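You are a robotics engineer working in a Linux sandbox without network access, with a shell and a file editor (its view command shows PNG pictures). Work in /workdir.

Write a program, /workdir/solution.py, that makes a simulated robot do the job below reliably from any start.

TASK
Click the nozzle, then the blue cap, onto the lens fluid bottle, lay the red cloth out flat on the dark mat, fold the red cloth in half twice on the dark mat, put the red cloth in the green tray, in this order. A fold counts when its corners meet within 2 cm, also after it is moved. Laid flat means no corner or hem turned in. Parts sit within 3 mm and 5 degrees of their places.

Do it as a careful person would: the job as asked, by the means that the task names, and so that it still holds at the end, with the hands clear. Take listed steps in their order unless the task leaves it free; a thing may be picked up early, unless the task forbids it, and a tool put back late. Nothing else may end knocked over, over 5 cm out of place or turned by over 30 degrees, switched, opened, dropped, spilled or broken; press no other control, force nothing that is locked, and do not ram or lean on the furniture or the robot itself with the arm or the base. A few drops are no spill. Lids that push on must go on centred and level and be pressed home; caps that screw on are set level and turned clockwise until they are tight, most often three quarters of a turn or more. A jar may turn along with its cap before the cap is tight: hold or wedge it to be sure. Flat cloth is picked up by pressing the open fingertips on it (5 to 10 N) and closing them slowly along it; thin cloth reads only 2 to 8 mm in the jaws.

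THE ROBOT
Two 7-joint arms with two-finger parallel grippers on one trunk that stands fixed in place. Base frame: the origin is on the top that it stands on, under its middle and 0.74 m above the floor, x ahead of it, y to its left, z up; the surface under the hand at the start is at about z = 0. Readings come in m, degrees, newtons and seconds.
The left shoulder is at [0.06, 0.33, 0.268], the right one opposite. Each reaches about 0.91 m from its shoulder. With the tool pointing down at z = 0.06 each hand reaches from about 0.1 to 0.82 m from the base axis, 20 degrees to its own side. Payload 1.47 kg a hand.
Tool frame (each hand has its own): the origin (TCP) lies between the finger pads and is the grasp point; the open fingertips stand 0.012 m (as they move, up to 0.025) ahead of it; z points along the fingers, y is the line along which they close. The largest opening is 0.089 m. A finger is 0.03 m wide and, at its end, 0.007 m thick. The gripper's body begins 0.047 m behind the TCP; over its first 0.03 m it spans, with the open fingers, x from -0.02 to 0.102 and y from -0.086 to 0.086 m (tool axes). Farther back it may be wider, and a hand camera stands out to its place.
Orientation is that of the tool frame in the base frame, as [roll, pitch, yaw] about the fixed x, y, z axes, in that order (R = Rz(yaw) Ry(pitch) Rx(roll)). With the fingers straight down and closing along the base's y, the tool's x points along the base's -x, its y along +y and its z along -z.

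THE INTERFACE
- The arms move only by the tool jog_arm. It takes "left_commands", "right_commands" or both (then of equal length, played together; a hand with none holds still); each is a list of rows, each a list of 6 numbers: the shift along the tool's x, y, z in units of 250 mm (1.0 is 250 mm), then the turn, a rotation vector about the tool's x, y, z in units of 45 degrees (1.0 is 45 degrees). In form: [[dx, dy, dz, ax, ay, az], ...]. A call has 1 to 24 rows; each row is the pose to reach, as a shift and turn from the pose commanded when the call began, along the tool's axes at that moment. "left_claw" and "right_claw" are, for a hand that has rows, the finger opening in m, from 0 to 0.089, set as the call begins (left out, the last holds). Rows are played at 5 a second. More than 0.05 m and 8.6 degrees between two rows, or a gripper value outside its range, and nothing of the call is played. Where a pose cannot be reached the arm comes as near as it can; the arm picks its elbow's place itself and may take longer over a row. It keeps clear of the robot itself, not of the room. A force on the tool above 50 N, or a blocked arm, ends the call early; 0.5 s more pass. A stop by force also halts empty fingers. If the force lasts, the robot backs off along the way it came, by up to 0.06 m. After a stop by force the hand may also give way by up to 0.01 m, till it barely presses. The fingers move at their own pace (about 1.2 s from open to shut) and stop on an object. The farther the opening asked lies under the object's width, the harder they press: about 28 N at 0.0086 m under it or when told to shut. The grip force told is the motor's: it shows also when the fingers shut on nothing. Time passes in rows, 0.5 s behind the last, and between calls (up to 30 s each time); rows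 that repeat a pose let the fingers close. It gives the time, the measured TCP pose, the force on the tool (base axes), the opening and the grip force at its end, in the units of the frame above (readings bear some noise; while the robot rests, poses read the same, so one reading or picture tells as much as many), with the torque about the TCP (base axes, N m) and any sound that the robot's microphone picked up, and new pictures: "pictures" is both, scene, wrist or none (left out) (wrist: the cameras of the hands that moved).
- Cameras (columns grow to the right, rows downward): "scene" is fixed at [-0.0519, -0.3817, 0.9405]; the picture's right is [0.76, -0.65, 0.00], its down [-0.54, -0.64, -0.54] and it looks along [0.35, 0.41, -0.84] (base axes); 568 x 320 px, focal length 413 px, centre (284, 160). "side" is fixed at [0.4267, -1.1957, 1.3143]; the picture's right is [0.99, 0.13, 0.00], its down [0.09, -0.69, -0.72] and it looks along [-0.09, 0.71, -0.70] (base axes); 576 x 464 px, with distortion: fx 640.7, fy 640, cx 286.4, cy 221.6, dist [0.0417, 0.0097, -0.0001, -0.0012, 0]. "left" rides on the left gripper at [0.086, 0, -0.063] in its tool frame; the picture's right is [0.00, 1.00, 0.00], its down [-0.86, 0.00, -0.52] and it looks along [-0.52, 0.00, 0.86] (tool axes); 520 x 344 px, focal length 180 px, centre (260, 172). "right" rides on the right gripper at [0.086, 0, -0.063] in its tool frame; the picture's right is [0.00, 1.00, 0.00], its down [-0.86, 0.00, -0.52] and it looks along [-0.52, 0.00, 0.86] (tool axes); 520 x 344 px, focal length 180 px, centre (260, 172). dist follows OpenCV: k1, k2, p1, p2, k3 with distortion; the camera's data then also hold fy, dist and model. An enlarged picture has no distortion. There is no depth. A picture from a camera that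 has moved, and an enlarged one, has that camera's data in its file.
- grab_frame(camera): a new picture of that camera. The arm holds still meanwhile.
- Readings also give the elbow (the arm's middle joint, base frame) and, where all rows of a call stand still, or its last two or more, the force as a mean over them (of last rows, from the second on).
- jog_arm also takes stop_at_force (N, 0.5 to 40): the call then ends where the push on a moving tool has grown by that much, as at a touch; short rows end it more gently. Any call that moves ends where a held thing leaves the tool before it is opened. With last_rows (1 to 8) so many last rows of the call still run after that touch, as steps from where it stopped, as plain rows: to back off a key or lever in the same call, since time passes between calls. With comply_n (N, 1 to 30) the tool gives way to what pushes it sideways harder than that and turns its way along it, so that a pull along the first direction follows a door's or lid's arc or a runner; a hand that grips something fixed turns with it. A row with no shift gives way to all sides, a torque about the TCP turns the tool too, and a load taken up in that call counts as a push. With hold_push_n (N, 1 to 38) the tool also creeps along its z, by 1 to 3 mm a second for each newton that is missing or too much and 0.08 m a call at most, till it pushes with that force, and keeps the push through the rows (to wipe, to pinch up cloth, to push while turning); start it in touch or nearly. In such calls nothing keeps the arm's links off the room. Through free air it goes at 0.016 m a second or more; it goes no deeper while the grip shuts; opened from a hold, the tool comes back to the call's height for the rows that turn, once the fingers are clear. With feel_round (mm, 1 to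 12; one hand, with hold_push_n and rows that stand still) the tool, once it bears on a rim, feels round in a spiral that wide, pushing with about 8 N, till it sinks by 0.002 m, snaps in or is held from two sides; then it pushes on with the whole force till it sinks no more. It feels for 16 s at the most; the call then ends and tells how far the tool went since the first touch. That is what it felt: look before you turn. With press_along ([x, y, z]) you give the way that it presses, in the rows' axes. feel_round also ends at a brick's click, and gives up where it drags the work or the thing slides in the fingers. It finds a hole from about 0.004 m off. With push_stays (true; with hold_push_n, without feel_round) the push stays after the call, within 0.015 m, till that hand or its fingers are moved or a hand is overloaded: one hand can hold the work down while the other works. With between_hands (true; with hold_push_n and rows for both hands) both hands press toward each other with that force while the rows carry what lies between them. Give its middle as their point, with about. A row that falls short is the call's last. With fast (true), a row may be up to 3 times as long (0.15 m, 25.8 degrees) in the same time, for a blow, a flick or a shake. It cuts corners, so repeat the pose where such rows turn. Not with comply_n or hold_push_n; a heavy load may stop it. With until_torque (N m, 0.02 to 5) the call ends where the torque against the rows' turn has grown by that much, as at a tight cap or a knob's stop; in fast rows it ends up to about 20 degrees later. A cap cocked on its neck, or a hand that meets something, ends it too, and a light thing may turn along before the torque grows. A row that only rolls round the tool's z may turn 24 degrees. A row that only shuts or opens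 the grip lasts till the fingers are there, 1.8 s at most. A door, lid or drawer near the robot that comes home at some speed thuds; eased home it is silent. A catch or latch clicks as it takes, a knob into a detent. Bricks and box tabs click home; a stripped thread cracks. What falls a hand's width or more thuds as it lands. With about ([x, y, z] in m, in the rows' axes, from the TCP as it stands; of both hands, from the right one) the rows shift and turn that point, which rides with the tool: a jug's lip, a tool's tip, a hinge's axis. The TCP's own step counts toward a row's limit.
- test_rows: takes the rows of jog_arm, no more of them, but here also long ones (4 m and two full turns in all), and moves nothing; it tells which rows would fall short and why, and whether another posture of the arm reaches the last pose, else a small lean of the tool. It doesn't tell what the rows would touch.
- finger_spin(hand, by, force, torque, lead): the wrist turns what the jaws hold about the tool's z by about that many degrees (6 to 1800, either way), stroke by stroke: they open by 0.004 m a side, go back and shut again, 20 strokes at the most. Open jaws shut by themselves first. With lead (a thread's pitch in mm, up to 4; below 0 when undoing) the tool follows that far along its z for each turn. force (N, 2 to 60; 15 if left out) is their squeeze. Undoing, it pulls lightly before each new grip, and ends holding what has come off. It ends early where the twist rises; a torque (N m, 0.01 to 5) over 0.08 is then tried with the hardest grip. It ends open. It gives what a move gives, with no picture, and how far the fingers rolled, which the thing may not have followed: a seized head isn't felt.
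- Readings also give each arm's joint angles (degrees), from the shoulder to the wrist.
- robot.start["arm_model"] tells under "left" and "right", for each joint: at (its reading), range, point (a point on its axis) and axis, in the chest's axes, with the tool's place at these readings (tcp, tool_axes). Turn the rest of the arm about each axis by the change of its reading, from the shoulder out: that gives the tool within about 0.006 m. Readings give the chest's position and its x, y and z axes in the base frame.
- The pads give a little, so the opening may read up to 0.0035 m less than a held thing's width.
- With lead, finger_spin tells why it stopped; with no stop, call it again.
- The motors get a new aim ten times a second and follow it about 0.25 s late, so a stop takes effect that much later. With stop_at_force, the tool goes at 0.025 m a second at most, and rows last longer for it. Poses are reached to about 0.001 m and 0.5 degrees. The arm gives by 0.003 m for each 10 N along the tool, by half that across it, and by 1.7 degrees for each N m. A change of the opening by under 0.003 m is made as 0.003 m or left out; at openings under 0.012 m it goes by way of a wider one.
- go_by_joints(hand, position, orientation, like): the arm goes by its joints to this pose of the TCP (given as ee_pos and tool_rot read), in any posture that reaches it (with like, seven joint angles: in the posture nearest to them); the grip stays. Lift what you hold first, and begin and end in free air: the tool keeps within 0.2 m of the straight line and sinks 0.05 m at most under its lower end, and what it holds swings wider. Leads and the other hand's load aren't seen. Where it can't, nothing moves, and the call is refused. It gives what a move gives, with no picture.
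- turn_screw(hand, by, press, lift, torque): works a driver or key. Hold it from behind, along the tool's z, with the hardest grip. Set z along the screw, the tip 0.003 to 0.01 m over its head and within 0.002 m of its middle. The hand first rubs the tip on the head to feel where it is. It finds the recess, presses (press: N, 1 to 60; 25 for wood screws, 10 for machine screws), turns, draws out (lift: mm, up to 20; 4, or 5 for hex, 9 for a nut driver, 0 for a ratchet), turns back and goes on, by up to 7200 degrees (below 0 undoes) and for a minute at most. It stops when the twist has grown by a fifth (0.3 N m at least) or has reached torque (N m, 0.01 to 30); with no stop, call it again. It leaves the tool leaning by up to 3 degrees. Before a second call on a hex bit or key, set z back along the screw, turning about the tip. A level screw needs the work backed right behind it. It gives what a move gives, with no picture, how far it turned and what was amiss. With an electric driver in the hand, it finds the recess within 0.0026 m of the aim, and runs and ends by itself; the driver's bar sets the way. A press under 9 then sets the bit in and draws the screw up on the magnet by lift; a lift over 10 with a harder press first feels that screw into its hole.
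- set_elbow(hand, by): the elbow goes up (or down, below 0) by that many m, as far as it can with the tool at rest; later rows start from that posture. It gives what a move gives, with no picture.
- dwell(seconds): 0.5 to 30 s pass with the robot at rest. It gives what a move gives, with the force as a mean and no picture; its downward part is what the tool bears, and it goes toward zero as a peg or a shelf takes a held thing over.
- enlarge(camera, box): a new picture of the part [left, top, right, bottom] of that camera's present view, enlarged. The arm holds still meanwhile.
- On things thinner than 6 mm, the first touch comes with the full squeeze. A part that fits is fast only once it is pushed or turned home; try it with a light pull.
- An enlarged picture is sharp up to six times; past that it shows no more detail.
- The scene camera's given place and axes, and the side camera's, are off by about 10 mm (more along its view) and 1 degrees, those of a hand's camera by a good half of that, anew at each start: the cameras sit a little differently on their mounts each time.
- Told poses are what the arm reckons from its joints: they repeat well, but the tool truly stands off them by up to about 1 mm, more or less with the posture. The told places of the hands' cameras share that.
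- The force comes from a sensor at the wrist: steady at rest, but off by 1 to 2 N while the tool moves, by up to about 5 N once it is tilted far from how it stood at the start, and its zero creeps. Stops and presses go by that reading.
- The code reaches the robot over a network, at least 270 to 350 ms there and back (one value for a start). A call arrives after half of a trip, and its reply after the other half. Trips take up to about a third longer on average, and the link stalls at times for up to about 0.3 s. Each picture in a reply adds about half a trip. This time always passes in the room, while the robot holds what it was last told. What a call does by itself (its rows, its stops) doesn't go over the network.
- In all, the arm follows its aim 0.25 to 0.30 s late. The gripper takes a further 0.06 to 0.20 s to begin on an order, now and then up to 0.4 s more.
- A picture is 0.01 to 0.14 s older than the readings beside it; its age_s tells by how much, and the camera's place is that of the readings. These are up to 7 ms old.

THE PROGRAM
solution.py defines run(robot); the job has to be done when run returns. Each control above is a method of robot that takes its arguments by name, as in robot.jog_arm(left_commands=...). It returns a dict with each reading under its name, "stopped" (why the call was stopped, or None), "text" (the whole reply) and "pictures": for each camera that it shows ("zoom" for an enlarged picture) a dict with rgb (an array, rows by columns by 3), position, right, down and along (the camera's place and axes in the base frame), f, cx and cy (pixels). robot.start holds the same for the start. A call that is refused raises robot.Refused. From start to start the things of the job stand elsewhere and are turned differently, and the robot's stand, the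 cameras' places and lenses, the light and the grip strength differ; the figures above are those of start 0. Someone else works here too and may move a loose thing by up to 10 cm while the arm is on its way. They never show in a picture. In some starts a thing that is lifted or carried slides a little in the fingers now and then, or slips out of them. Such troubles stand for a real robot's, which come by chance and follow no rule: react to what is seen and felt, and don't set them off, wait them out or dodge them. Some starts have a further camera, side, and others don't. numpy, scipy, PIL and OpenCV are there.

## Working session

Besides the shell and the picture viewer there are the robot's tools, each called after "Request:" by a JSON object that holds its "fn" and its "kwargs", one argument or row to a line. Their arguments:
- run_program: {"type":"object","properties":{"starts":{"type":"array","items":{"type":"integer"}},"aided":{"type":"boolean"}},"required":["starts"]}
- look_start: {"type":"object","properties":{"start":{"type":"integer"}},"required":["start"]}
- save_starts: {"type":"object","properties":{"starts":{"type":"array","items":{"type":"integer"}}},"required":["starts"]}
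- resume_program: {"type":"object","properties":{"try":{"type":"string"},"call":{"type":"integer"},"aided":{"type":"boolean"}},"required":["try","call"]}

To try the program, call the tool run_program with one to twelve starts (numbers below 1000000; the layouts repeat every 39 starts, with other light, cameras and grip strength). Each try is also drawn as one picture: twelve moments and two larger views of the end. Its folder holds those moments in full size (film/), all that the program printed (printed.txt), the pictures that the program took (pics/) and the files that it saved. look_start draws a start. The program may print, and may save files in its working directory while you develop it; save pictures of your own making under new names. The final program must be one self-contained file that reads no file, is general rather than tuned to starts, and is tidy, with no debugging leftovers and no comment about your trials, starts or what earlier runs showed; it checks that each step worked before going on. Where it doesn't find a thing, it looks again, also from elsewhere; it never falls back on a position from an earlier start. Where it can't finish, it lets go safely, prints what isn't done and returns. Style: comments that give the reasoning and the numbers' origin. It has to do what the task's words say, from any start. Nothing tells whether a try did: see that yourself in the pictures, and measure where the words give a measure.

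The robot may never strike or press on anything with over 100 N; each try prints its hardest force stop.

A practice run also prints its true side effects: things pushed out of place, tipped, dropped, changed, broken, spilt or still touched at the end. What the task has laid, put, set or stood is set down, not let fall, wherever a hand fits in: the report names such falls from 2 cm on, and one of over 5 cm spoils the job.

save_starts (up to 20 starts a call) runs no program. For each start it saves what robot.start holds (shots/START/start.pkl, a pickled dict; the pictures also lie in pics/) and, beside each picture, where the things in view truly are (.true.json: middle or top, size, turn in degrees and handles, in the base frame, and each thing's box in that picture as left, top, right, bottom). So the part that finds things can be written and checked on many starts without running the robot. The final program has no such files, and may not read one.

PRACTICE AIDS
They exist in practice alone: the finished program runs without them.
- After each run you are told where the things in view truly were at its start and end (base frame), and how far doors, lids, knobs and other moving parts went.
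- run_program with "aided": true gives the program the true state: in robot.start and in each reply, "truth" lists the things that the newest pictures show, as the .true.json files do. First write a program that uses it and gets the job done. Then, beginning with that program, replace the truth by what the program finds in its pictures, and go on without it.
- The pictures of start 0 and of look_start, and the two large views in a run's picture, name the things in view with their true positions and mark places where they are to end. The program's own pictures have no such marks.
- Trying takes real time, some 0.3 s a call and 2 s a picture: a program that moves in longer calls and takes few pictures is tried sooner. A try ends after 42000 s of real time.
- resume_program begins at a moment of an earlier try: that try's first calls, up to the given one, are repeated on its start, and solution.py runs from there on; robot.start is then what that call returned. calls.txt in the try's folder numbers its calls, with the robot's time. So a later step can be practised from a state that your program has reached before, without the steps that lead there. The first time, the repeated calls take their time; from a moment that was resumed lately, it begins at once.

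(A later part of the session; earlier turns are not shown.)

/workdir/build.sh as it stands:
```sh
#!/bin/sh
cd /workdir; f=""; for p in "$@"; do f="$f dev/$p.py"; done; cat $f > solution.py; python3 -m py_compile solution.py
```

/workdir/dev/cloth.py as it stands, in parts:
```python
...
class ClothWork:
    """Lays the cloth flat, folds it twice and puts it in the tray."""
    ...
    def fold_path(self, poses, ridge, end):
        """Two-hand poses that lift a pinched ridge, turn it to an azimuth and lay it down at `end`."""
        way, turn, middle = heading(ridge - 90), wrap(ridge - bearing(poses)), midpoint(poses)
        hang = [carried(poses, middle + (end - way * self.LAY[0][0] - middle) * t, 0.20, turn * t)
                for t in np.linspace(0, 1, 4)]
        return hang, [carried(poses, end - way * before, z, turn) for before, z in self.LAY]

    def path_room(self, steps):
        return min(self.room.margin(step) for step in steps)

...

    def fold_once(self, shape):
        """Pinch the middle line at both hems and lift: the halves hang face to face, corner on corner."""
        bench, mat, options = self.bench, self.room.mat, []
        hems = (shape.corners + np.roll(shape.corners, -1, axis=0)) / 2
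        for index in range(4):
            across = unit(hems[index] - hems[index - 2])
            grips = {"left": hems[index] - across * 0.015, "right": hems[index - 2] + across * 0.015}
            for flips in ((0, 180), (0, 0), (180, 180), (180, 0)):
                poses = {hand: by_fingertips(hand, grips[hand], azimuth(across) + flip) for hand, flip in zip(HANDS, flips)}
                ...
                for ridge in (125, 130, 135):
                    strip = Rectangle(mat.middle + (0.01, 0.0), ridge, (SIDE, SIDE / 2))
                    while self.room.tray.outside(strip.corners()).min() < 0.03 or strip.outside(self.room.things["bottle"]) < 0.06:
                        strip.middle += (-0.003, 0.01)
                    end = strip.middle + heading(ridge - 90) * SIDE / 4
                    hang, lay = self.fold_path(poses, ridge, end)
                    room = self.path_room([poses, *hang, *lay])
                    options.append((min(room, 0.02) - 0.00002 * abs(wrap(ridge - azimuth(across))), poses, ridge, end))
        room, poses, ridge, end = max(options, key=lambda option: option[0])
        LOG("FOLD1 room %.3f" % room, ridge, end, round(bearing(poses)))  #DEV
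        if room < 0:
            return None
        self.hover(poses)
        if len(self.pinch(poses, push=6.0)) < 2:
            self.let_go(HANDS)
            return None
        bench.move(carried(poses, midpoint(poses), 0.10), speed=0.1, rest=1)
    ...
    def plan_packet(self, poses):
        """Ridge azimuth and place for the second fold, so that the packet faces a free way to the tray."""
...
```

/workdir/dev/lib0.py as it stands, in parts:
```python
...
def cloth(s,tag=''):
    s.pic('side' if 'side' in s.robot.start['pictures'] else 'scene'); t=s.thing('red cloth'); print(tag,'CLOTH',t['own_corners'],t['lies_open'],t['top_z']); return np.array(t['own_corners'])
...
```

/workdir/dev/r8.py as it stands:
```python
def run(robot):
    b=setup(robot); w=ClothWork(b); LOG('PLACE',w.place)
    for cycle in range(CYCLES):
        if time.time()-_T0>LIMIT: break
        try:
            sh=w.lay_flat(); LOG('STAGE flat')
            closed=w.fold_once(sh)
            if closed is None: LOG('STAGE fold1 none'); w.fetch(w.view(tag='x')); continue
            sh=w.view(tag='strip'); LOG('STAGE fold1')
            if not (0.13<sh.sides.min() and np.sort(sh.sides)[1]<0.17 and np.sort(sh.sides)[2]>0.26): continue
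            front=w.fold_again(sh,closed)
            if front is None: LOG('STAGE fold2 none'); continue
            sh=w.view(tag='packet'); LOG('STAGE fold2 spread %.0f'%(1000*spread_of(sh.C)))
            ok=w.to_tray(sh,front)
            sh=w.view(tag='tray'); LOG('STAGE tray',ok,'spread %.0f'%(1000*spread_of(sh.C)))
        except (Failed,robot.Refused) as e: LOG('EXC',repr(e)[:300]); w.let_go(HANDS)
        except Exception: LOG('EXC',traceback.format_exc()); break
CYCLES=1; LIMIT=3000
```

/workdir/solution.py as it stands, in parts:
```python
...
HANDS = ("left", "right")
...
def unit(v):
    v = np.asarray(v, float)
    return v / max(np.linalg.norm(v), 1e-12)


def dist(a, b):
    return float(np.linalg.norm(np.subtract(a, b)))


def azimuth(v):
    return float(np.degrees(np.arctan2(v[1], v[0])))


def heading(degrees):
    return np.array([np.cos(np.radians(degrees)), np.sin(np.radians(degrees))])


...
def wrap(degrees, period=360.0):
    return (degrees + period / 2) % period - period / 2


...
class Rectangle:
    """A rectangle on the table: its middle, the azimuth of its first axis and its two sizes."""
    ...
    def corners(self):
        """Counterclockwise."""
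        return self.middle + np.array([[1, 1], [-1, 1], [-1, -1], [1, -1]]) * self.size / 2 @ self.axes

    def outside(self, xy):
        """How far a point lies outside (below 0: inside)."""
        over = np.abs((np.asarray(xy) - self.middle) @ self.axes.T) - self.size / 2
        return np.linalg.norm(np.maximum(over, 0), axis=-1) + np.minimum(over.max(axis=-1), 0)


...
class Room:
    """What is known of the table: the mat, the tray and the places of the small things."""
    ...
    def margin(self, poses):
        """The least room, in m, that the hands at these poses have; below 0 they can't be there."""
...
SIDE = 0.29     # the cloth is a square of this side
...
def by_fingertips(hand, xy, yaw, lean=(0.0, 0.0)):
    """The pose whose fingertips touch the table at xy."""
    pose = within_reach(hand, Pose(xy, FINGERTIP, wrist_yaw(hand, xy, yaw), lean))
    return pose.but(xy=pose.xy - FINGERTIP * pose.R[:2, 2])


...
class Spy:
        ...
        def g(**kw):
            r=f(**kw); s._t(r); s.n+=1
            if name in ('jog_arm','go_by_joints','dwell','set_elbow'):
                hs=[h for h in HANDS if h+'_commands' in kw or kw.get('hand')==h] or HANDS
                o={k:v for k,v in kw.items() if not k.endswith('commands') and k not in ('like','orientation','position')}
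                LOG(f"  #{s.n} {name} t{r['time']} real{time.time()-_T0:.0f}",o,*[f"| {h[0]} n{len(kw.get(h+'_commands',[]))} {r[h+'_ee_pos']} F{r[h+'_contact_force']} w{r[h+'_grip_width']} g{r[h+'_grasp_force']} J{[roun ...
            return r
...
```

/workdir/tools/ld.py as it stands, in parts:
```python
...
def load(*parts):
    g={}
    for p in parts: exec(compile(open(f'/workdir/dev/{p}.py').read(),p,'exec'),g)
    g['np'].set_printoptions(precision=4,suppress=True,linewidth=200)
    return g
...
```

```bash
cd /workdir && python3 - <<'E'
p='/workdir/dev/cloth.py'; s=open(p).read()
a=s.index("    def fold_once(self, shape):"); b=s.index("        room, poses, ridge, end = max(options")
s=s[:a]+'''    def strip_places(self):
        """Ridge azimuths and places for the first fold that keep the strip on the mat and free."""
        mat = self.room.mat
        # The strip is left aslant, so that for the second fold the hands stand side by side.
        for ridge in (125, 133):
            for middle in mat.middle + np.mgrid[0:0.07:0.03, -0.07:0.07:0.025].reshape(2, -1).T:
                strip = Rectangle(middle, ridge, (SIDE, SIDE / 2))
                rim = np.linspace(strip.corners(), np.roll(strip.corners(), 1, axis=0), 6)
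                if mat.outside(rim).max() < -0.015 and self.room.tray.outside(rim).min() > 0.03 \\
                        and strip.outside(self.room.things["bottle"]) > 0.06:
                    yield ridge, middle + heading(ridge - 90) * SIDE / 4

    def fold_once(self, shape):
        """Pinch the middle line at both hems and lift: the halves hang face to face, corner on corner."""
        bench, options = self.bench, []
        hems = (shape.corners + np.roll(shape.corners, -1, axis=0)) / 2
        for index in range(4):
            across = unit(hems[index] - hems[index - 2])
            grips = {"left": hems[index] - across * 0.015, "right": hems[index - 2] + across * 0.015}
            if abs(wrap(azimuth(across) - 125)) > 65:
                continue
            for flips in ((0, 180), (180, 180), (0, 0), (180, 0)):
                poses = {hand: by_fingertips(hand, grips[hand], azimuth(across) + flip) for hand, flip in zip(HANDS, flips)}
                for ridge, end in self.strip_places():
                    hang, lay = self.fold_path(poses, ridge, end)
                    room = self.path_room([poses, hang[0], hang[-1], lay[-1]])
                    options.append((min(room, 0.015) - 0.00005 * abs(wrap(ridge - azimuth(across)))
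                                    - 0.01 * dist(end, (0.46, 0.18)), poses, ridge, end))
'''+s[b:]
open(p,'w').write(s)
E
./build.sh motion vision space clothsee bench cloth fold2x devtools aid aid2 r8 && cat > tools/t_plan.py <<'E'
import sys,json,glob,time,os
os.chdir('/tmp'); g={}; exec(open('/workdir/solution.py').read(),g); globals().update(g)
out=[]; g['LOG']=lambda *a:out.append(' '.join(map(str,a)))
for s in range(39):
    T={}
    for f in glob.glob(f'/workdir/shots/{s}/pics/*.true.json'):
        for t in json.load(open(f))['things']: T[t['name']]=t
    class B: pass
    b=B(); r=b.room=Room(); r.mat=Rectangle(T['dark mat']['top'][:2],0,(0.45,0.5)); r.tray=Rectangle(T['green tray']['centre'][:2],T['green tray']['yaw'],(0.222,0.222)); r.things=dict(bottle=np.array(T['lens fluid bottle']['centre'][:2]),cloth=0)
    w=ClothWork(b); out.clear(); t0=time.time()
    sh=B(); sh.corners=Rectangle(w.place,0,(.29,.29)).corners()
    class Stop(Exception): pass
    def hov(p): raise Stop
    w.hover=hov
    try: w.fold_once(sh)
    except Stop: pass
    ridge=int(out[0].split()[3]); end=np.array(out[0].split('[')[1].split(']')[0].split(),float); u=heading(ridge-90); mid=end-u*0.0725
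    poses={'left':by_fingertips('left',mid+u*0.06,ridge-90,-u*12),'right':by_fingertips('right',mid-u*0.058,ridge+90)}
    w.plan_packet(poses)
    if s in (1,5,9,10,13,17,20,22,24,27,30,33,34,23): print(s,(w.place-r.mat.middle).round(2),out[0],'strip',(mid-r.mat.middle).round(2),'m2 %.3f'%r.margin(poses),out[1:],'%.1fs'%(time.time()-t0))
E
python3 tools/t_plan.py
```

```text
1 [ 0.03 -0.06] FOLD1 room 0.013 125 [0.4744 0.2016] 90 strip [ 0.06 -0.07] m2 0.009 ['PACKET cost 26 30 [0.4412 0.0472] turn -15'] 1.0s
5 [0.03 0.04] FOLD1 room 0.013 125 [0.4644 0.2516] 90 strip [0.   0.03] m2 0.013 ['PACKET cost 33 40 [0.3516 0.0945] turn 3'] 0.8s
9 [0.03 0.05] FOLD1 room 0.013 125 [0.4644 0.2016] 90 strip [ 0.   -0.02] m2 0.010 ['PACKET cost 29 45 [0.3563 0.1287] turn 0'] 0.8s
10 [ 0.03 -0.06] FOLD1 room 0.013 125 [0.4744 0.2266] 90 strip [ 0.06 -0.04] m2 0.010 ['PACKET cost 34 35 [0.3866 0.0806] turn -2'] 0.8s
13 [ 0.03 -0.01] FOLD1 room 0.013 125 [0.4744 0.2516] 90 strip [ 0.06 -0.02] m2 0.012 ['PACKET cost 29 40 [0.3916 0.1145] turn -2'] 0.8s
17 [0.03 0.01] FOLD1 room 0.013 125 [0.4444 0.2266] 90 strip [ 0.03 -0.04] m2 0.013 ['PACKET cost 23 40 [0.3616 0.1145] turn -6'] 0.7s
20 [ 0.03 -0.01] FOLD1 room 0.013 125 [0.4744 0.2516] 90 strip [ 0.06 -0.02] m2 0.012 ['PACKET cost 26 35 [0.3566 0.0806] turn 2'] 0.8s
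22 [0.03 0.02] FOLD1 room 0.012 125 [0.4644 0.3016] 90 strip [0.   0.03] m2 0.001 [] 1.8s
23 [0.03 0.02] FOLD1 room 0.013 125 [0.4644 0.1766] 90 strip [0.   0.06] m2 0.008 ['PACKET cost 21 15 [ 0.4738 -0.11  ] turn -2'] 0.6s
24 [0.03 0.02] FOLD1 room 0.013 125 [0.4444 0.2266] 90 strip [ 0.03 -0.04] m2 0.013 ['PACKET cost 17 40 [0.3616 0.1145] turn -2'] 0.5s
27 [0.03 0.  ] FOLD1 room 0.013 125 [0.4744 0.2266] 90 strip [ 0.06 -0.04] m2 0.010 ['PACKET cost 22 35 [0.4166 0.0806] turn -12'] 0.7s
30 [0.03 0.04] FOLD1 room 0.013 125 [0.4644 0.2016] 90 strip [0.   0.03] m2 0.010 ['PACKET cost 39 35 [0.3466 0.0706] turn -11'] 0.8s
33 [0.03 0.05] FOLD1 room 0.013 125 [0.4644 0.2516] 90 strip [0.   0.03] m2 0.013 ['PACKET cost 30 45 [0.3563 0.1287] turn -1'] 0.2s
34 [0.03 0.05] FOLD1 room 0.011 125 [0.4744 0.3266] 179 strip [0.06 0.06] m2 -0.005 [] 1.8s
```

```bash
cd /workdir && sed -i 's/CYCLES=1; LIMIT=3000/CYCLES=2; LIMIT=1300/' dev/r8.py && ./build.sh motion vision space clothsee bench cloth fold2x devtools aid aid2 r8
```

```text
(no output)
```

Request:
{"fn": "run_program", "kwargs": {
  "starts": [0,1,2,3,5,8,13,19,22,23,26,30],
  "aided": true
}}

```text
start 0: the program ran to its end; ended at 682 s after 304 calls; force stops 1, the hardest at 60 N; side effects: none; picture: runs/022_start0/film.png
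truly, at the start (base frame, m): lens fluid bottle middle [0.31, -0.103, 0.037], turned -63.0 degrees; white dropper nozzle middle [0.166, -0.038, 0.014], turned 156.0 degrees; blue dropper cap middle [0.131, -0.139, 0.01], turned -75.0 degrees; red cloth middle [0.303, -0.249, 0.016], its own corners [[0.217, -0.185, 0.01], [0.269, -0.231, 0.001], [0.283, -0.377, 0.001], [0.428, -0.242, 0.001]], 31% lying open; dark mat top [0.405, 0.23, 0.0], turned 90.0 degrees; cloth tray top [0.554, -0.075, 0.004], turned -73.0 degrees; green tray middle [0.554, -0.075, 0.011], turned -73.0 degrees; pegged wooden platter middle [0.305, -0.57, 0.019], turned -90.0 degrees
truly, at the end (base frame, m): lens fluid bottle middle [0.31, -0.103, 0.037], turned -63.0 degrees; white dropper nozzle middle [0.166, -0.038, 0.014], turned 156.0 degrees; blue dropper cap middle [0.131, -0.139, 0.01], turned -75.0 degrees; red cloth middle [0.476, 0.251, 0.005], its own corners [[0.6, 0.093, 0.015], [0.387, 0.163, 0.001], [0.369, 0.336, 0.011], [0.605, 0.373, 0.006]], 76% lying open; dark mat top [0.405, 0.23, 0.0], turned 90.0 degrees; cloth tray top [0.554, -0.075, 0.004], turned -73.0 degrees; green tray middle [0.554, -0.075, 0.011], turned -73.0 degrees; small yellow t-shirt middle [0.588, 0.62, 0.035], its own corners (two of the hem, then the upper outer ends) [[0.491, 0.599, 0.002], [0.581, 0.585, 0.001], [0.66, 0.55, 0.001], [0.554, 0.718, 0.001]], the middle of its top edge [0.686, 0.659, 0.008], 23% lying open; folded green t-shirt middle [0.305, 0.601, 0.03], turned -89.0 degrees; folded orange t-shirt middle [0.311, 0.607, 0.01], turned -91.0 degrees

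start 1: the program ran to its end; ended at 648 s after 341 calls; force stops 0; side effects: none; picture: runs/022_start1/film.png
truly, at the start (base frame, m): lens fluid bottle middle [0.261, -0.082, 0.037], turned -107.0 degrees; white dropper nozzle middle [0.107, 0.08, 0.014], turned 165.0 degrees; blue dropper cap middle [0.266, -0.152, 0.01], turned 27.0 degrees; red cloth middle [0.202, -0.256, 0.014], its own corners [[0.13, -0.196, 0.002], [0.093, -0.235, 0.001], [0.185, -0.386, 0.001], [0.312, -0.322, 0.001]], 29% lying open; dark mat top [0.355, 0.23, 0.0], turned 90.0 degrees; cloth tray top [0.499, -0.165, 0.004], turned -78.0 degrees; green tray middle [0.499, -0.165, 0.011], turned -78.0 degrees; pegged wooden platter middle [0.255, -0.57, 0.019], turned -90.0 degrees
truly, at the end (base frame, m): lens fluid bottle middle [0.261, -0.082, 0.037], turned -107.0 degrees; white dropper nozzle middle [0.107, 0.08, 0.014], turned 165.0 degrees; blue dropper cap middle [0.266, -0.152, 0.01], turned 27.0 degrees; red cloth middle [0.495, 0.164, 0.006], its own corners [[0.499, 0.073, 0.01], [0.441, 0.217, 0.004], [0.526, 0.328, 0.008], [0.426, 0.153, 0.001]], 43% lying open; dark mat top [0.355, 0.23, 0.0], turned 90.0 degrees; cloth tray top [0.566, -0.356, 0.004], turned -77.0 degrees; small yellow t-shirt middle [0.538, 0.62, 0.035], its own corners (two of the hem, then the upper outer ends) [[0.441, 0.599, 0.002], [0.531, 0.585, 0.001], [0.61, 0.549, 0.001], [0.504, 0.718, 0.001]], the middle of its top edge [0.636, 0.659, 0.008], 23% lying open; green tray middle [0.566, -0.356, 0.011], turned -77.0 degrees; folded green t-shirt middle [0.255, 0.601, 0.03], turned -89.0 degrees

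start 2: the program ran to its end; ended at 871 s after 455 calls; force stops 4, the hardest at 150 N; side effects: none; picture: runs/022_start2/film.png
truly, at the start (base frame, m): lens fluid bottle middle [0.338, -0.168, 0.037], turned -85.0 degrees; white dropper nozzle middle [0.229, -0.148, 0.014], turned 170.0 degrees; blue dropper cap middle [0.201, -0.196, 0.01], turned -138.0 degrees; red cloth middle [0.278, -0.351, 0.017], its own corners [[0.198, -0.278, 0.005], [0.236, -0.343, 0.001], [0.272, -0.481, 0.001], [0.382, -0.324, 0.003]], 29% lying open; dark mat top [0.405, 0.13, 0.0], turned 90.0 degrees; cloth tray top [0.564, -0.263, 0.004], turned -82.0 degrees; green tray middle [0.564, -0.263, 0.011], turned -82.0 degrees; pegged wooden platter middle [0.305, -0.67, 0.019], turned -90.0 degrees; window handle middle [0.779, -0.594, 0.537], turned to 0.0 degrees (shut 0.0, open 90.0)
truly, at the end (base frame, m): lens fluid bottle middle [0.338, -0.168, 0.037], turned -85.0 degrees; white dropper nozzle middle [0.229, -0.148, 0.014], turned 170.0 degrees; blue dropper cap middle [0.201, -0.196, 0.01], turned -138.0 degrees; red cloth middle [0.637, -0.25, 0.009], its own corners [[0.579, -0.154, 0.016], [0.533, -0.257, 0.005], [0.534, -0.229, 0.006], [0.603, -0.152, 0.009]], 32% lying open; dark mat top [0.405, 0.13, 0.0], turned 90.0 degrees; cloth tray top [0.619, -0.258, 0.004], turned -84.0 degrees; folded green t-shirt middle [0.305, 0.501, 0.03], turned -89.0 degrees; folded orange t-shirt middle [0.311, 0.506, 0.01], turned -91.0 degrees; green tray middle [0.619, -0.258, 0.011], turned -84.0 degrees; small yellow t-shirt middle [0.589, 0.52, 0.035], its own corners (two of the hem, then the upper outer ends) [[0.491, 0.498, 0.002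], [0.581, 0.484, 0.001], [0.66, 0.449, 0.001], [0.554, 0.618, 0.001]], the middle of its top edge [0.686, 0.559, 0.008], 23% lying open
truly, parts that move: window handle turns from 0 (shut) to 90 (open) degrees: 0 at the start, 0 to 0 on the way, 0 at the end

start 3: the program ran to its end; ended at 624 s after 296 calls; force stops 0; side effects: none; picture: runs/022_start3/film.png
truly, at the start (base frame, m): lens fluid bottle middle [0.364, -0.093, 0.037], turned 169.0 degrees; white dropper nozzle middle [0.146, -0.059, 0.014], turned 163.0 degrees; blue dropper cap middle [0.216, -0.139, 0.01], turned -54.0 degrees; red cloth middle [0.258, -0.297, 0.015], its own corners [[0.187, -0.221, 0.002], [0.149, -0.289, 0.017], [0.249, -0.437, 0.001], [0.346, -0.272, 0.001]], 31% lying open; dark mat top [0.405, 0.18, 0.0], turned 90.0 degrees; cloth tray top [0.601, -0.198, 0.004], turned -91.0 degrees; green tray middle [0.601, -0.198, 0.011], turned -91.0 degrees; pegged wooden platter middle [0.305, -0.62, 0.019], turned -90.0 degrees
truly, at the end (base frame, m): lens fluid bottle middle [0.364, -0.093, 0.037], turned 169.0 degrees; white dropper nozzle middle [0.146, -0.059, 0.014], turned 163.0 degrees; blue dropper cap middle [0.216, -0.139, 0.01], turned -54.0 degrees; red cloth middle [0.338, 0.117, 0.006], its own corners [[0.448, -0.04, 0.001], [0.24, 0.025, 0.002], [0.216, 0.277, 0.008], [0.431, 0.205, 0.003]], 69% lying open; dark mat top [0.405, 0.18, 0.0], turned 90.0 degrees; cloth tray top [0.601, -0.198, 0.004], turned -91.0 degrees; folded green t-shirt middle [0.305, 0.551, 0.03], turned -89.0 degrees; folded orange t-shirt middle [0.311, 0.557, 0.01], turned -91.0 degrees

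start 5: the program ran to its end; ended at 832 s after 406 calls; force stops 1, the hardest at 62 N; side effects: none; picture: runs/022_start5/film.png
truly, at the start (base frame, m): lens fluid bottle middle [0.129, 0.038, 0.037], turned -63.0 degrees; white dropper nozzle middle [0.327, -0.136, 0.014], turned 64.0 degrees; blue dropper cap middle [0.128, -0.04, 0.01], turned -149.0 degrees; red cloth middle [0.27, -0.279, 0.014], its own corners [[0.184, -0.219, 0.001], [0.226, -0.3, 0.001], [0.275, -0.408, 0.001], [0.384, -0.327, 0.001]], 28% lying open; dark mat top [0.405, 0.18, 0.0], turned 90.0 degrees; cloth tray top [0.523, -0.09, 0.004], turned -84.0 degrees; green tray middle [0.523, -0.09, 0.011], turned -84.0 degrees
truly, at the end (base frame, m): lens fluid bottle middle [0.129, 0.038, 0.037], turned -63.0 degrees; white dropper nozzle middle [0.327, -0.136, 0.014], turned 64.0 degrees; blue dropper cap middle [0.128, -0.04, 0.01], turned -149.0 degrees; red cloth middle [0.471, 0.206, 0.002], its own corners [[0.614, 0.348, 0.001], [0.326, 0.352, 0.002], [0.326, 0.059, 0.001], [0.617, 0.056, 0.002]], 97% lying open; dark mat top [0.405, 0.18, 0.0], turned 90.0 degrees; cloth tray top [0.509, -0.098, 0.004], turned -86.0 degrees; green tray middle [0.509, -0.098, 0.011], turned -86.0 degrees; folded green t-shirt middle [0.305, 0.551, 0.03], turned -89.0 degrees; folded orange t-shirt middle [0.311, 0.557, 0.01], turned -91.0 degrees; small yellow t-shirt middle [0.588, 0.57, 0.035], its own corners (two of the hem, then the upper outer ends) [[0.491, 0.549, 0.002], [0.581, 0.535, 0.001], [0.66, 0.5, 0.001], [0.554, 0.668, 0.001]], the middle of its top edge [0.686, 0.609, 0.008], 23% lying open

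start 8: the program ran to its end; ended at 657 s after 296 calls; force stops 0; side effects: none; picture: runs/022_start8/film.png
truly, at the start (base frame, m): lens fluid bottle middle [0.139, -0.046, 0.037], turned -142.0 degrees; white dropper nozzle middle [0.318, -0.096, 0.014], turned 142.0 degrees; blue dropper cap middle [0.101, -0.147, 0.01], turned -180.0 degrees; red cloth middle [0.303, -0.299, 0.016], its own corners [[0.217, -0.235, 0.01], [0.269, -0.281, 0.001], [0.283, -0.427, 0.001], [0.428, -0.292, 0.001]], 31% lying open; dark mat top [0.405, 0.18, 0.0], turned 90.0 degrees; cloth tray top [0.548, -0.124, 0.004], turned -74.0 degrees; pegged wooden platter middle [0.305, -0.62, 0.019], turned -90.0 degrees; nylon glide ring middle [0.12, -0.545, 0.006], turned 90.0 degrees; green tray middle [0.548, -0.124, 0.011], turned -74.0 degrees
truly, at the end (base frame, m): lens fluid bottle middle [0.139, -0.046, 0.037], turned -142.0 degrees; white dropper nozzle middle [0.318, -0.096, 0.014], turned 142.0 degrees; blue dropper cap middle [0.101, -0.147, 0.01], turned -180.0 degrees; red cloth middle [0.355, 0.196, 0.004], its own corners [[0.225, 0.345, 0.001], [0.228, 0.055, 0.002], [0.473, 0.1, 0.001], [0.47, 0.311, 0.01]], 87% lying open; dark mat top [0.405, 0.18, 0.0], turned 90.0 degrees; cloth tray top [0.548, -0.124, 0.004], turned -74.0 degrees; folded green t-shirt middle [0.305, 0.551, 0.03], turned -89.0 degrees; folded orange t-shirt middle [0.311, 0.556, 0.01], turned -91.0 degrees; green tray middle [0.548, -0.124, 0.011], turned -74.0 degrees; small yellow t-shirt middle [0.589, 0.57, 0.035], its own corners (two of the hem, then the upper outer ends) [[0.491, 0.548, 0.002], [0.581, 0.534, 0.001], [0.66, 0.499, 0.001], [0.554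, 0.668, 0.001]], the middle of its top edge [0.686, 0.609, 0.008], 23% lying open

start 13: the program ran to its end; ended at 1074 s after 520 calls; force stops 1, the hardest at 70 N; side effects: none; picture: runs/022_start13/film.png
truly, at the start (base frame, m): lens fluid bottle middle [0.074, -0.145, 0.037], turned -53.0 degrees; white dropper nozzle middle [0.221, -0.095, 0.014], turned -164.0 degrees; blue dropper cap middle [0.138, -0.162, 0.01], turned 97.0 degrees; red cloth middle [0.253, -0.249, 0.016], its own corners [[0.167, -0.185, 0.01], [0.219, -0.231, 0.001], [0.233, -0.377, 0.001], [0.378, -0.242, 0.001]], 31% lying open; dark mat top [0.355, 0.23, 0.0], turned 90.0 degrees; cloth tray top [0.546, -0.085, 0.004], turned -80.0 degrees; green tray middle [0.546, -0.085, 0.011], turned -80.0 degrees
truly, at the end (base frame, m): lens fluid bottle middle [0.074, -0.145, 0.037], turned -53.0 degrees; white dropper nozzle middle [0.221, -0.095, 0.014], turned -164.0 degrees; blue dropper cap middle [0.138, -0.162, 0.01], turned 97.0 degrees; red cloth middle [0.478, 0.252, 0.005], its own corners [[0.486, 0.047, 0.001], [0.348, 0.27, 0.003], [0.523, 0.445, 0.012], [0.431, 0.23, 0.001]], 50% lying open; dark mat top [0.355, 0.23, 0.0], turned 90.0 degrees; cloth tray top [0.546, -0.085, 0.004], turned -80.0 degrees; green tray middle [0.546, -0.085, 0.011], turned -80.0 degrees; small yellow t-shirt middle [0.538, 0.62, 0.035], its own corners (two of the hem, then the upper outer ends) [[0.441, 0.599, 0.002], [0.531, 0.585, 0.001], [0.61, 0.549, 0.001], [0.504, 0.718, 0.001]], the middle of its top edge [0.636, 0.659, 0.008], 23% lying open; folded green t-shirt middle [0.255, 0.601, 0.03], turned -89.0 degrees; folded orange t-shirt middle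 [0.261, 0.607, 0.01], turned -91.0 degrees

start 19: the program ran to its end; ended at 935 s after 454 calls; force stops 1, the hardest at 55 N; side effects: none; picture: runs/022_start19/film.png
truly, at the start (base frame, m): lens fluid bottle middle [0.21, -0.084, 0.037], turned 160.0 degrees; white dropper nozzle middle [0.317, -0.089, 0.014], turned 106.0 degrees; blue dropper cap middle [0.065, -0.077, 0.01], turned 168.0 degrees; red cloth middle [0.282, -0.295, 0.016], its own corners [[0.199, -0.232, 0.001], [0.243, -0.3, 0.003], [0.268, -0.424, 0.001], [0.416, -0.324, 0.001]], 31% lying open; dark mat top [0.405, 0.18, 0.0], turned 90.0 degrees; cloth tray top [0.569, -0.175, 0.004], turned -67.0 degrees; pegged wooden platter middle [0.305, -0.62, 0.019], turned -90.0 degrees; window handle middle [0.779, -0.543, 0.537], turned to 0.0 degrees (shut 0.0, open 90.0); green tray middle [0.569, -0.175, 0.011], turned -67.0 degrees
truly, at the end (base frame, m): lens fluid bottle middle [0.21, -0.084, 0.037], turned 160.0 degrees; white dropper nozzle middle [0.317, -0.089, 0.014], turned 106.0 degrees; blue dropper cap middle [0.065, -0.077, 0.01], turned 168.0 degrees; red cloth middle [0.477, 0.162, 0.004], its own corners [[0.337, 0.305, 0.01], [0.336, 0.024, 0.005], [0.614, 0.015, 0.005], [0.619, 0.308, 0.001]], 94% lying open; dark mat top [0.405, 0.18, 0.0], turned 90.0 degrees; cloth tray top [0.293, 0.344, 0.004], turned -76.0 degrees; small yellow t-shirt middle [0.588, 0.57, 0.035], its own corners (two of the hem, then the upper outer ends) [[0.491, 0.549, 0.002], [0.581, 0.535, 0.001], [0.66, 0.5, 0.001], [0.554, 0.668, 0.001]], the middle of its top edge [0.686, 0.609, 0.008], 23% lying open; green tray middle [0.293, 0.344, 0.011],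 turned -76.0 degrees; folded green t-shirt middle [0.309, 0.567, 0.03], turned -83.0 degrees; folded orange t-shirt middle [0.306, 0.569, 0.01], turned -85.0 degrees
truly, parts that move: window handle turns from 0 (shut) to 90 (open) degrees: 0 at the start, 0 to 0 on the way, 0 at the end

start 22: the program ran to its end; ended at 859 s after 420 calls; force stops 0; side effects: none; picture: runs/022_start22/film.png
truly, at the start (base frame, m): lens fluid bottle middle [0.323, -0.135, 0.037], turned 177.0 degrees; white dropper nozzle middle [0.348, -0.072, 0.014], turned -137.0 degrees; blue dropper cap middle [0.226, -0.105, 0.01], turned 157.0 degrees; red cloth middle [0.261, -0.256, 0.019], its own corners [[0.176, -0.188, 0.001], [0.228, -0.244, 0.001], [0.259, -0.371, 0.001], [0.386, -0.28, 0.001]], 28% lying open; dark mat top [0.405, 0.23, 0.0], turned 90.0 degrees; cloth tray top [0.514, -0.052, 0.004], turned -93.0 degrees; green tray middle [0.514, -0.052, 0.011], turned -93.0 degrees
truly, at the end (base frame, m): lens fluid bottle middle [0.323, -0.135, 0.037], turned 177.0 degrees; white dropper nozzle middle [0.348, -0.072, 0.014], turned -137.0 degrees; blue dropper cap middle [0.226, -0.105, 0.01], turned 157.0 degrees; red cloth middle [0.522, -0.025, 0.012], its own corners [[0.412, -0.062, 0.005], [0.531, 0.058, 0.013], [0.522, 0.12, 0.007], [0.406, -0.086, 0.006]], 35% lying open; dark mat top [0.405, 0.23, 0.0], turned 90.0 degrees; cloth tray top [0.514, -0.052, 0.004], turned -93.0 degrees; folded green t-shirt middle [0.29, 0.62, 0.03], turned -98.0 degrees; folded orange t-shirt middle [0.3, 0.637, 0.01], turned -104.0 degrees; green tray middle [0.514, -0.052, 0.011], turned -93.0 degrees; small yellow t-shirt middle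 [0.588, 0.62, 0.035], its own corners (two of the hem, then the upper outer ends) [[0.491, 0.599, 0.002], [0.581, 0.585, 0.001], [0.66, 0.55, 0.001], [0.554, 0.718, 0.001]], the middle of its top edge [0.686, 0.659, 0.008], 23% lying open

start 23: the program ran to its end; ended at 1212 s after 593 calls; force stops 0; side effects: pressed on wallx+ with the arm or base; picture: runs/022_start23/film.png
truly, at the start (base frame, m): lens fluid bottle middle [0.256, -0.204, 0.037], turned -105.0 degrees; white dropper nozzle middle [0.064, -0.095, 0.014], turned 48.0 degrees; blue dropper cap middle [0.098, -0.164, 0.01], turned -107.0 degrees; red cloth middle [0.302, -0.399, 0.016], its own corners [[0.217, -0.335, 0.01], [0.269, -0.381, 0.001], [0.283, -0.527, 0.001], [0.416, -0.387, 0.001]], 30% lying open; dark mat top [0.405, 0.08, 0.0], turned 90.0 degrees; cloth tray top [0.528, -0.346, 0.004], turned -90.0 degrees; green tray middle [0.528, -0.346, 0.011], turned -90.0 degrees; pegged wooden platter middle [0.305, -0.72, 0.019], turned -90.0 degrees; nylon glide ring middle [0.12, -0.645, 0.006], turned 90.0 degrees
truly, at the end (base frame, m): lens fluid bottle middle [0.256, -0.204, 0.037], turned -105.0 degrees; white dropper nozzle middle [0.064, -0.095, 0.014], turned 48.0 degrees; blue dropper cap middle [0.098, -0.164, 0.01], turned -107.0 degrees; red cloth middle [0.37, 0.067, 0.002], its own corners [[0.223, -0.075, 0.001], [0.506, -0.072, 0.008], [0.512, 0.211, 0.005], [0.228, 0.214, 0.001]], 93% lying open; dark mat top [0.405, 0.08, 0.0], turned 90.0 degrees; cloth tray top [0.528, -0.346, 0.004], turned -90.0 degrees; folded green t-shirt middle [0.305, 0.451, 0.03], turned -89.0 degrees; folded orange t-shirt middle [0.311, 0.456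, 0.01], turned -91.0 degrees; green tray middle [0.528, -0.346, 0.011], turned -90.0 degrees

start 26: the program ran to its end; ended at 1087 s after 499 calls; force stops 0; side effects: none; picture: runs/022_start26/film.png
truly, at the start (base frame, m): lens fluid bottle middle [0.131, -0.023, 0.037], turned 113.0 degrees; white dropper nozzle middle [0.32, -0.08, 0.014], turned 135.0 degrees; blue dropper cap middle [0.187, -0.176, 0.01], turned 23.0 degrees; red cloth middle [0.303, -0.299, 0.016], its own corners [[0.217, -0.235, 0.01], [0.269, -0.281, 0.001], [0.283, -0.427, 0.001], [0.428, -0.292, 0.001]], 31% lying open; dark mat top [0.405, 0.18, 0.0], turned 90.0 degrees; cloth tray top [0.537, -0.179, 0.004], turned -77.0 degrees; pegged wooden platter middle [0.305, -0.62, 0.019], turned -90.0 degrees; green tray middle [0.537, -0.179, 0.011], turned -77.0 degrees
truly, at the end (base frame, m): lens fluid bottle middle [0.131, -0.023, 0.037], turned 113.0 degrees; white dropper nozzle middle [0.32, -0.08, 0.014], turned 135.0 degrees; blue dropper cap middle [0.187, -0.176, 0.01], turned 23.0 degrees; red cloth middle [0.342, 0.135, 0.006], its own corners [[0.212, 0.273, 0.001], [0.433, 0.251, 0.001], [0.461, 0.002, 0.011], [0.22, 0.013, 0.001]], 77% lying open; dark mat top [0.405, 0.18, 0.0], turned 90.0 degrees; cloth tray top [0.537, -0.179, 0.004], turned -77.0 degrees; folded green t-shirt middle [0.305, 0.551, 0.03], turned -89.0 degrees; folded orange t-shirt middle [0.311, 0.557, 0.01], turned -91.0 degrees; green tray middle [0.537, -0.179, 0.011], turned -77.0 degrees

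start 30: the program ran to its end; ended at 984 s after 476 calls; force stops 0; side effects: none; picture: runs/022_start30/film.png
truly, at the start (base frame, m): lens fluid bottle middle [0.123, -0.231, 0.037], turned -6.0 degrees; white dropper nozzle middle [0.243, -0.155, 0.014], turned 179.0 degrees; blue dropper cap middle [0.093, -0.019, 0.01], turned 173.0 degrees; red cloth middle [0.27, -0.357, 0.017], its own corners [[0.2, -0.29, 0.006], [0.227, -0.347, 0.001], [0.264, -0.483, 0.001], [0.262, -0.361, 0.033]], 22% lying open; dark mat top [0.405, 0.13, 0.0], turned 90.0 degrees; cloth tray top [0.446, -0.148, 0.004], turned -100.0 degrees; green tray middle [0.446, -0.148, 0.011], turned -100.0 degrees; pegged wooden platter middle [0.305, -0.67, 0.019], turned -90.0 degrees
truly, at the end (base frame, m): lens fluid bottle middle [0.123, -0.231, 0.037], turned -6.0 degrees; white dropper nozzle middle [0.243, -0.155, 0.014], turned 179.0 degrees; blue dropper cap middle [0.093, -0.019, 0.01], turned 173.0 degrees; red cloth middle [0.392, 0.195, 0.013], its own corners [[0.356, 0.29, 0.032], [0.329, 0.272, 0.001], [0.412, 0.21, 0.001], [0.392, 0.033, 0.007]], 27% lying open; dark mat top [0.405, 0.13, 0.0], turned 90.0 degrees; cloth tray top [0.428, -0.153, 0.004], turned -100.0 degrees; folded green t-shirt middle [0.305, 0.501, 0.03], turned -89.0 degrees; folded orange t-shirt middle [0.311, 0.507, 0.01], turned -91.0 degrees; green tray middle [0.428, -0.153, 0.011], turned -100.0 degrees; small yellow t-shirt middle [0.588, 0.52, 0.035], its own corners (two of the hem, then the upper outer ends) [[0.491, 0.499, 0.002], [0.581, 0.485, 0.001], [0.66, 0.45, 0.001], [0.554, 0.618, 0.001]], the middle of its top edge [0.686, 0.559, 0.008],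 23% lying open
```

```bash
cd /workdir; for d in $(ls -d runs/022* | sort -V); do echo "== $d"; grep -h "STAGE\|EXC\|DRAWN\|EDGE\|FOLD2" $d/log.txt | cut -c1-170; done
```

```text
== runs/022_start0
EXC Failed('the cloth would not lie flat')
== runs/022_start1
STAGE flat
STAGE fold1
FOLD2 p12 room 0.011 flip 0 tilt 20 ridge 35 sides [0.1504 0.2961 0.1464 0.2965]
DRAWN p12 try 0 [30. 31. 31. 29.] across [-16. -16. -11. -11.] z [0.001 0.007 0.003 0.001] w 0.0017
STAGE fold2 spread 120
EDGE 0.06 11 6 0 w 0.0072 moved [-4. -4. -5. -4.]
STAGE tray True spread 123
EXC Failed('the cloth would not lie flat')
== runs/022_start2
STAGE flat
STAGE fold1
FOLD2 d60_11 room 0.011 flip 180 tilt 8 ridge 33 sides [0.1469 0.3075 0.1449 0.2915]
DRAWN d60_11 try 0 [21. 28. 30. 25.] across [-14. -12. -16. -17.] z [0.001 0.001 0.001 0.001] w 0.0108
STAGE fold2 spread 96
EDGE 0.05 6 0 1 w 0.0021 moved [-12.   3.  -7. -13.]
STAGE tray True spread 125
EXC Failed('the cloth would not lie flat')
== runs/022_start3
EXC Failed('the cloth would not lie flat')
== runs/022_start5
STAGE flat
STAGE fold1
FOLD2 d66_12 room 0.012 flip 180 tilt 12 ridge 35 sides [0.15   0.2997 0.1417 0.2946]
DRAWN d66_12 try 0 [34. 41. 40. 38.] across [-21. -18. -23. -23.] z [0.001 0.01  0.001 0.001] w 0.0032
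STAGE fold2 spread 43
EDGE 0.05 6 0 0 w 0.0076 moved [27. 26. 30. 28.]
STAGE tray True spread 29
EXC Failed('the cloth would not lie flat')
== runs/022_start8
EXC Failed('the cloth would not lie flat')
== runs/022_start13
EXC Failed('the cloth would not lie flat')
EXC Failed('the cloth would not lie flat')
== runs/022_start19
STAGE flat
STAGE fold1
FOLD2 p18 room 0.012 flip 180 tilt 8 ridge 33 sides [0.1447 0.303  0.1455 0.2953]
DRAWN p18 try 0 [30. 15. 30. 35.] across [-6. -4. -7. -8.] z [0.001 0.001 0.001 0.001] w 0.0012
STAGE fold2 spread 94
EDGE 0.07 11 0 0 w 0.0072 moved [32. 35. 43. 47.]
STAGE tray True spread 90
EXC Failed('the cloth would not lie flat')
== runs/022_start22
STAGE flat
STAGE fold1 none
STAGE flat
STAGE fold1
FOLD2 p12l room 0.012 flip 180 tilt 12 ridge 35 sides [0.1452 0.3105 0.1456 0.2945]
DRAWN p12l try 0 [26. 24. 12. 26.] across [-5. -4.  0. -3.] z [0.002 0.001 0.006 0.004] w 0.0108
STAGE fold2 spread 168
EDGE 0.07 11 6 0 w 0.002 moved [-7. -2. -1. -6.]
STAGE tray True spread 236
== runs/022_start23
EXC Failed('the cloth would not lie flat')
EXC Failed('the cloth would not lie flat')
== runs/022_start26
STAGE flat
STAGE fold1
FOLD2 p12 room 0.012 flip 0 tilt 24 ridge 36 sides [0.1414 0.2995 0.1483 0.2908]
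DRAWN p12 try 0 [27. 29. 26. 25.] across [-11.  -8. -10. -12.] z [0.001 0.001 0.001 0.001] w 0.0096
STAGE fold2 spread 44
EDGE 0.06 6 0 1 w 0.0089 moved [ -5.  -7. -11. -11.]
STAGE tray True spread 23
EXC Failed('the cloth would not lie flat')
== runs/022_start30
STAGE flat
STAGE fold1
FOLD2 d66_12 room 0.012 flip 0 tilt 24 ridge 35 sides [0.1477 0.2986 0.1455 0.2959]
DRAWN d66_12 try 0 [30. 31. 34. 32.] across [-19. -16. -16. -16.] z [0.002 0.001 0.001 0.001] w 0.0086
STAGE fold2 spread 40
EDGE 0.05 6 0 1 w 0.0027 moved [-5. -7.  1. -5.]
STAGE tray True spread 49
EXC Failed('the cloth would not lie flat')
```

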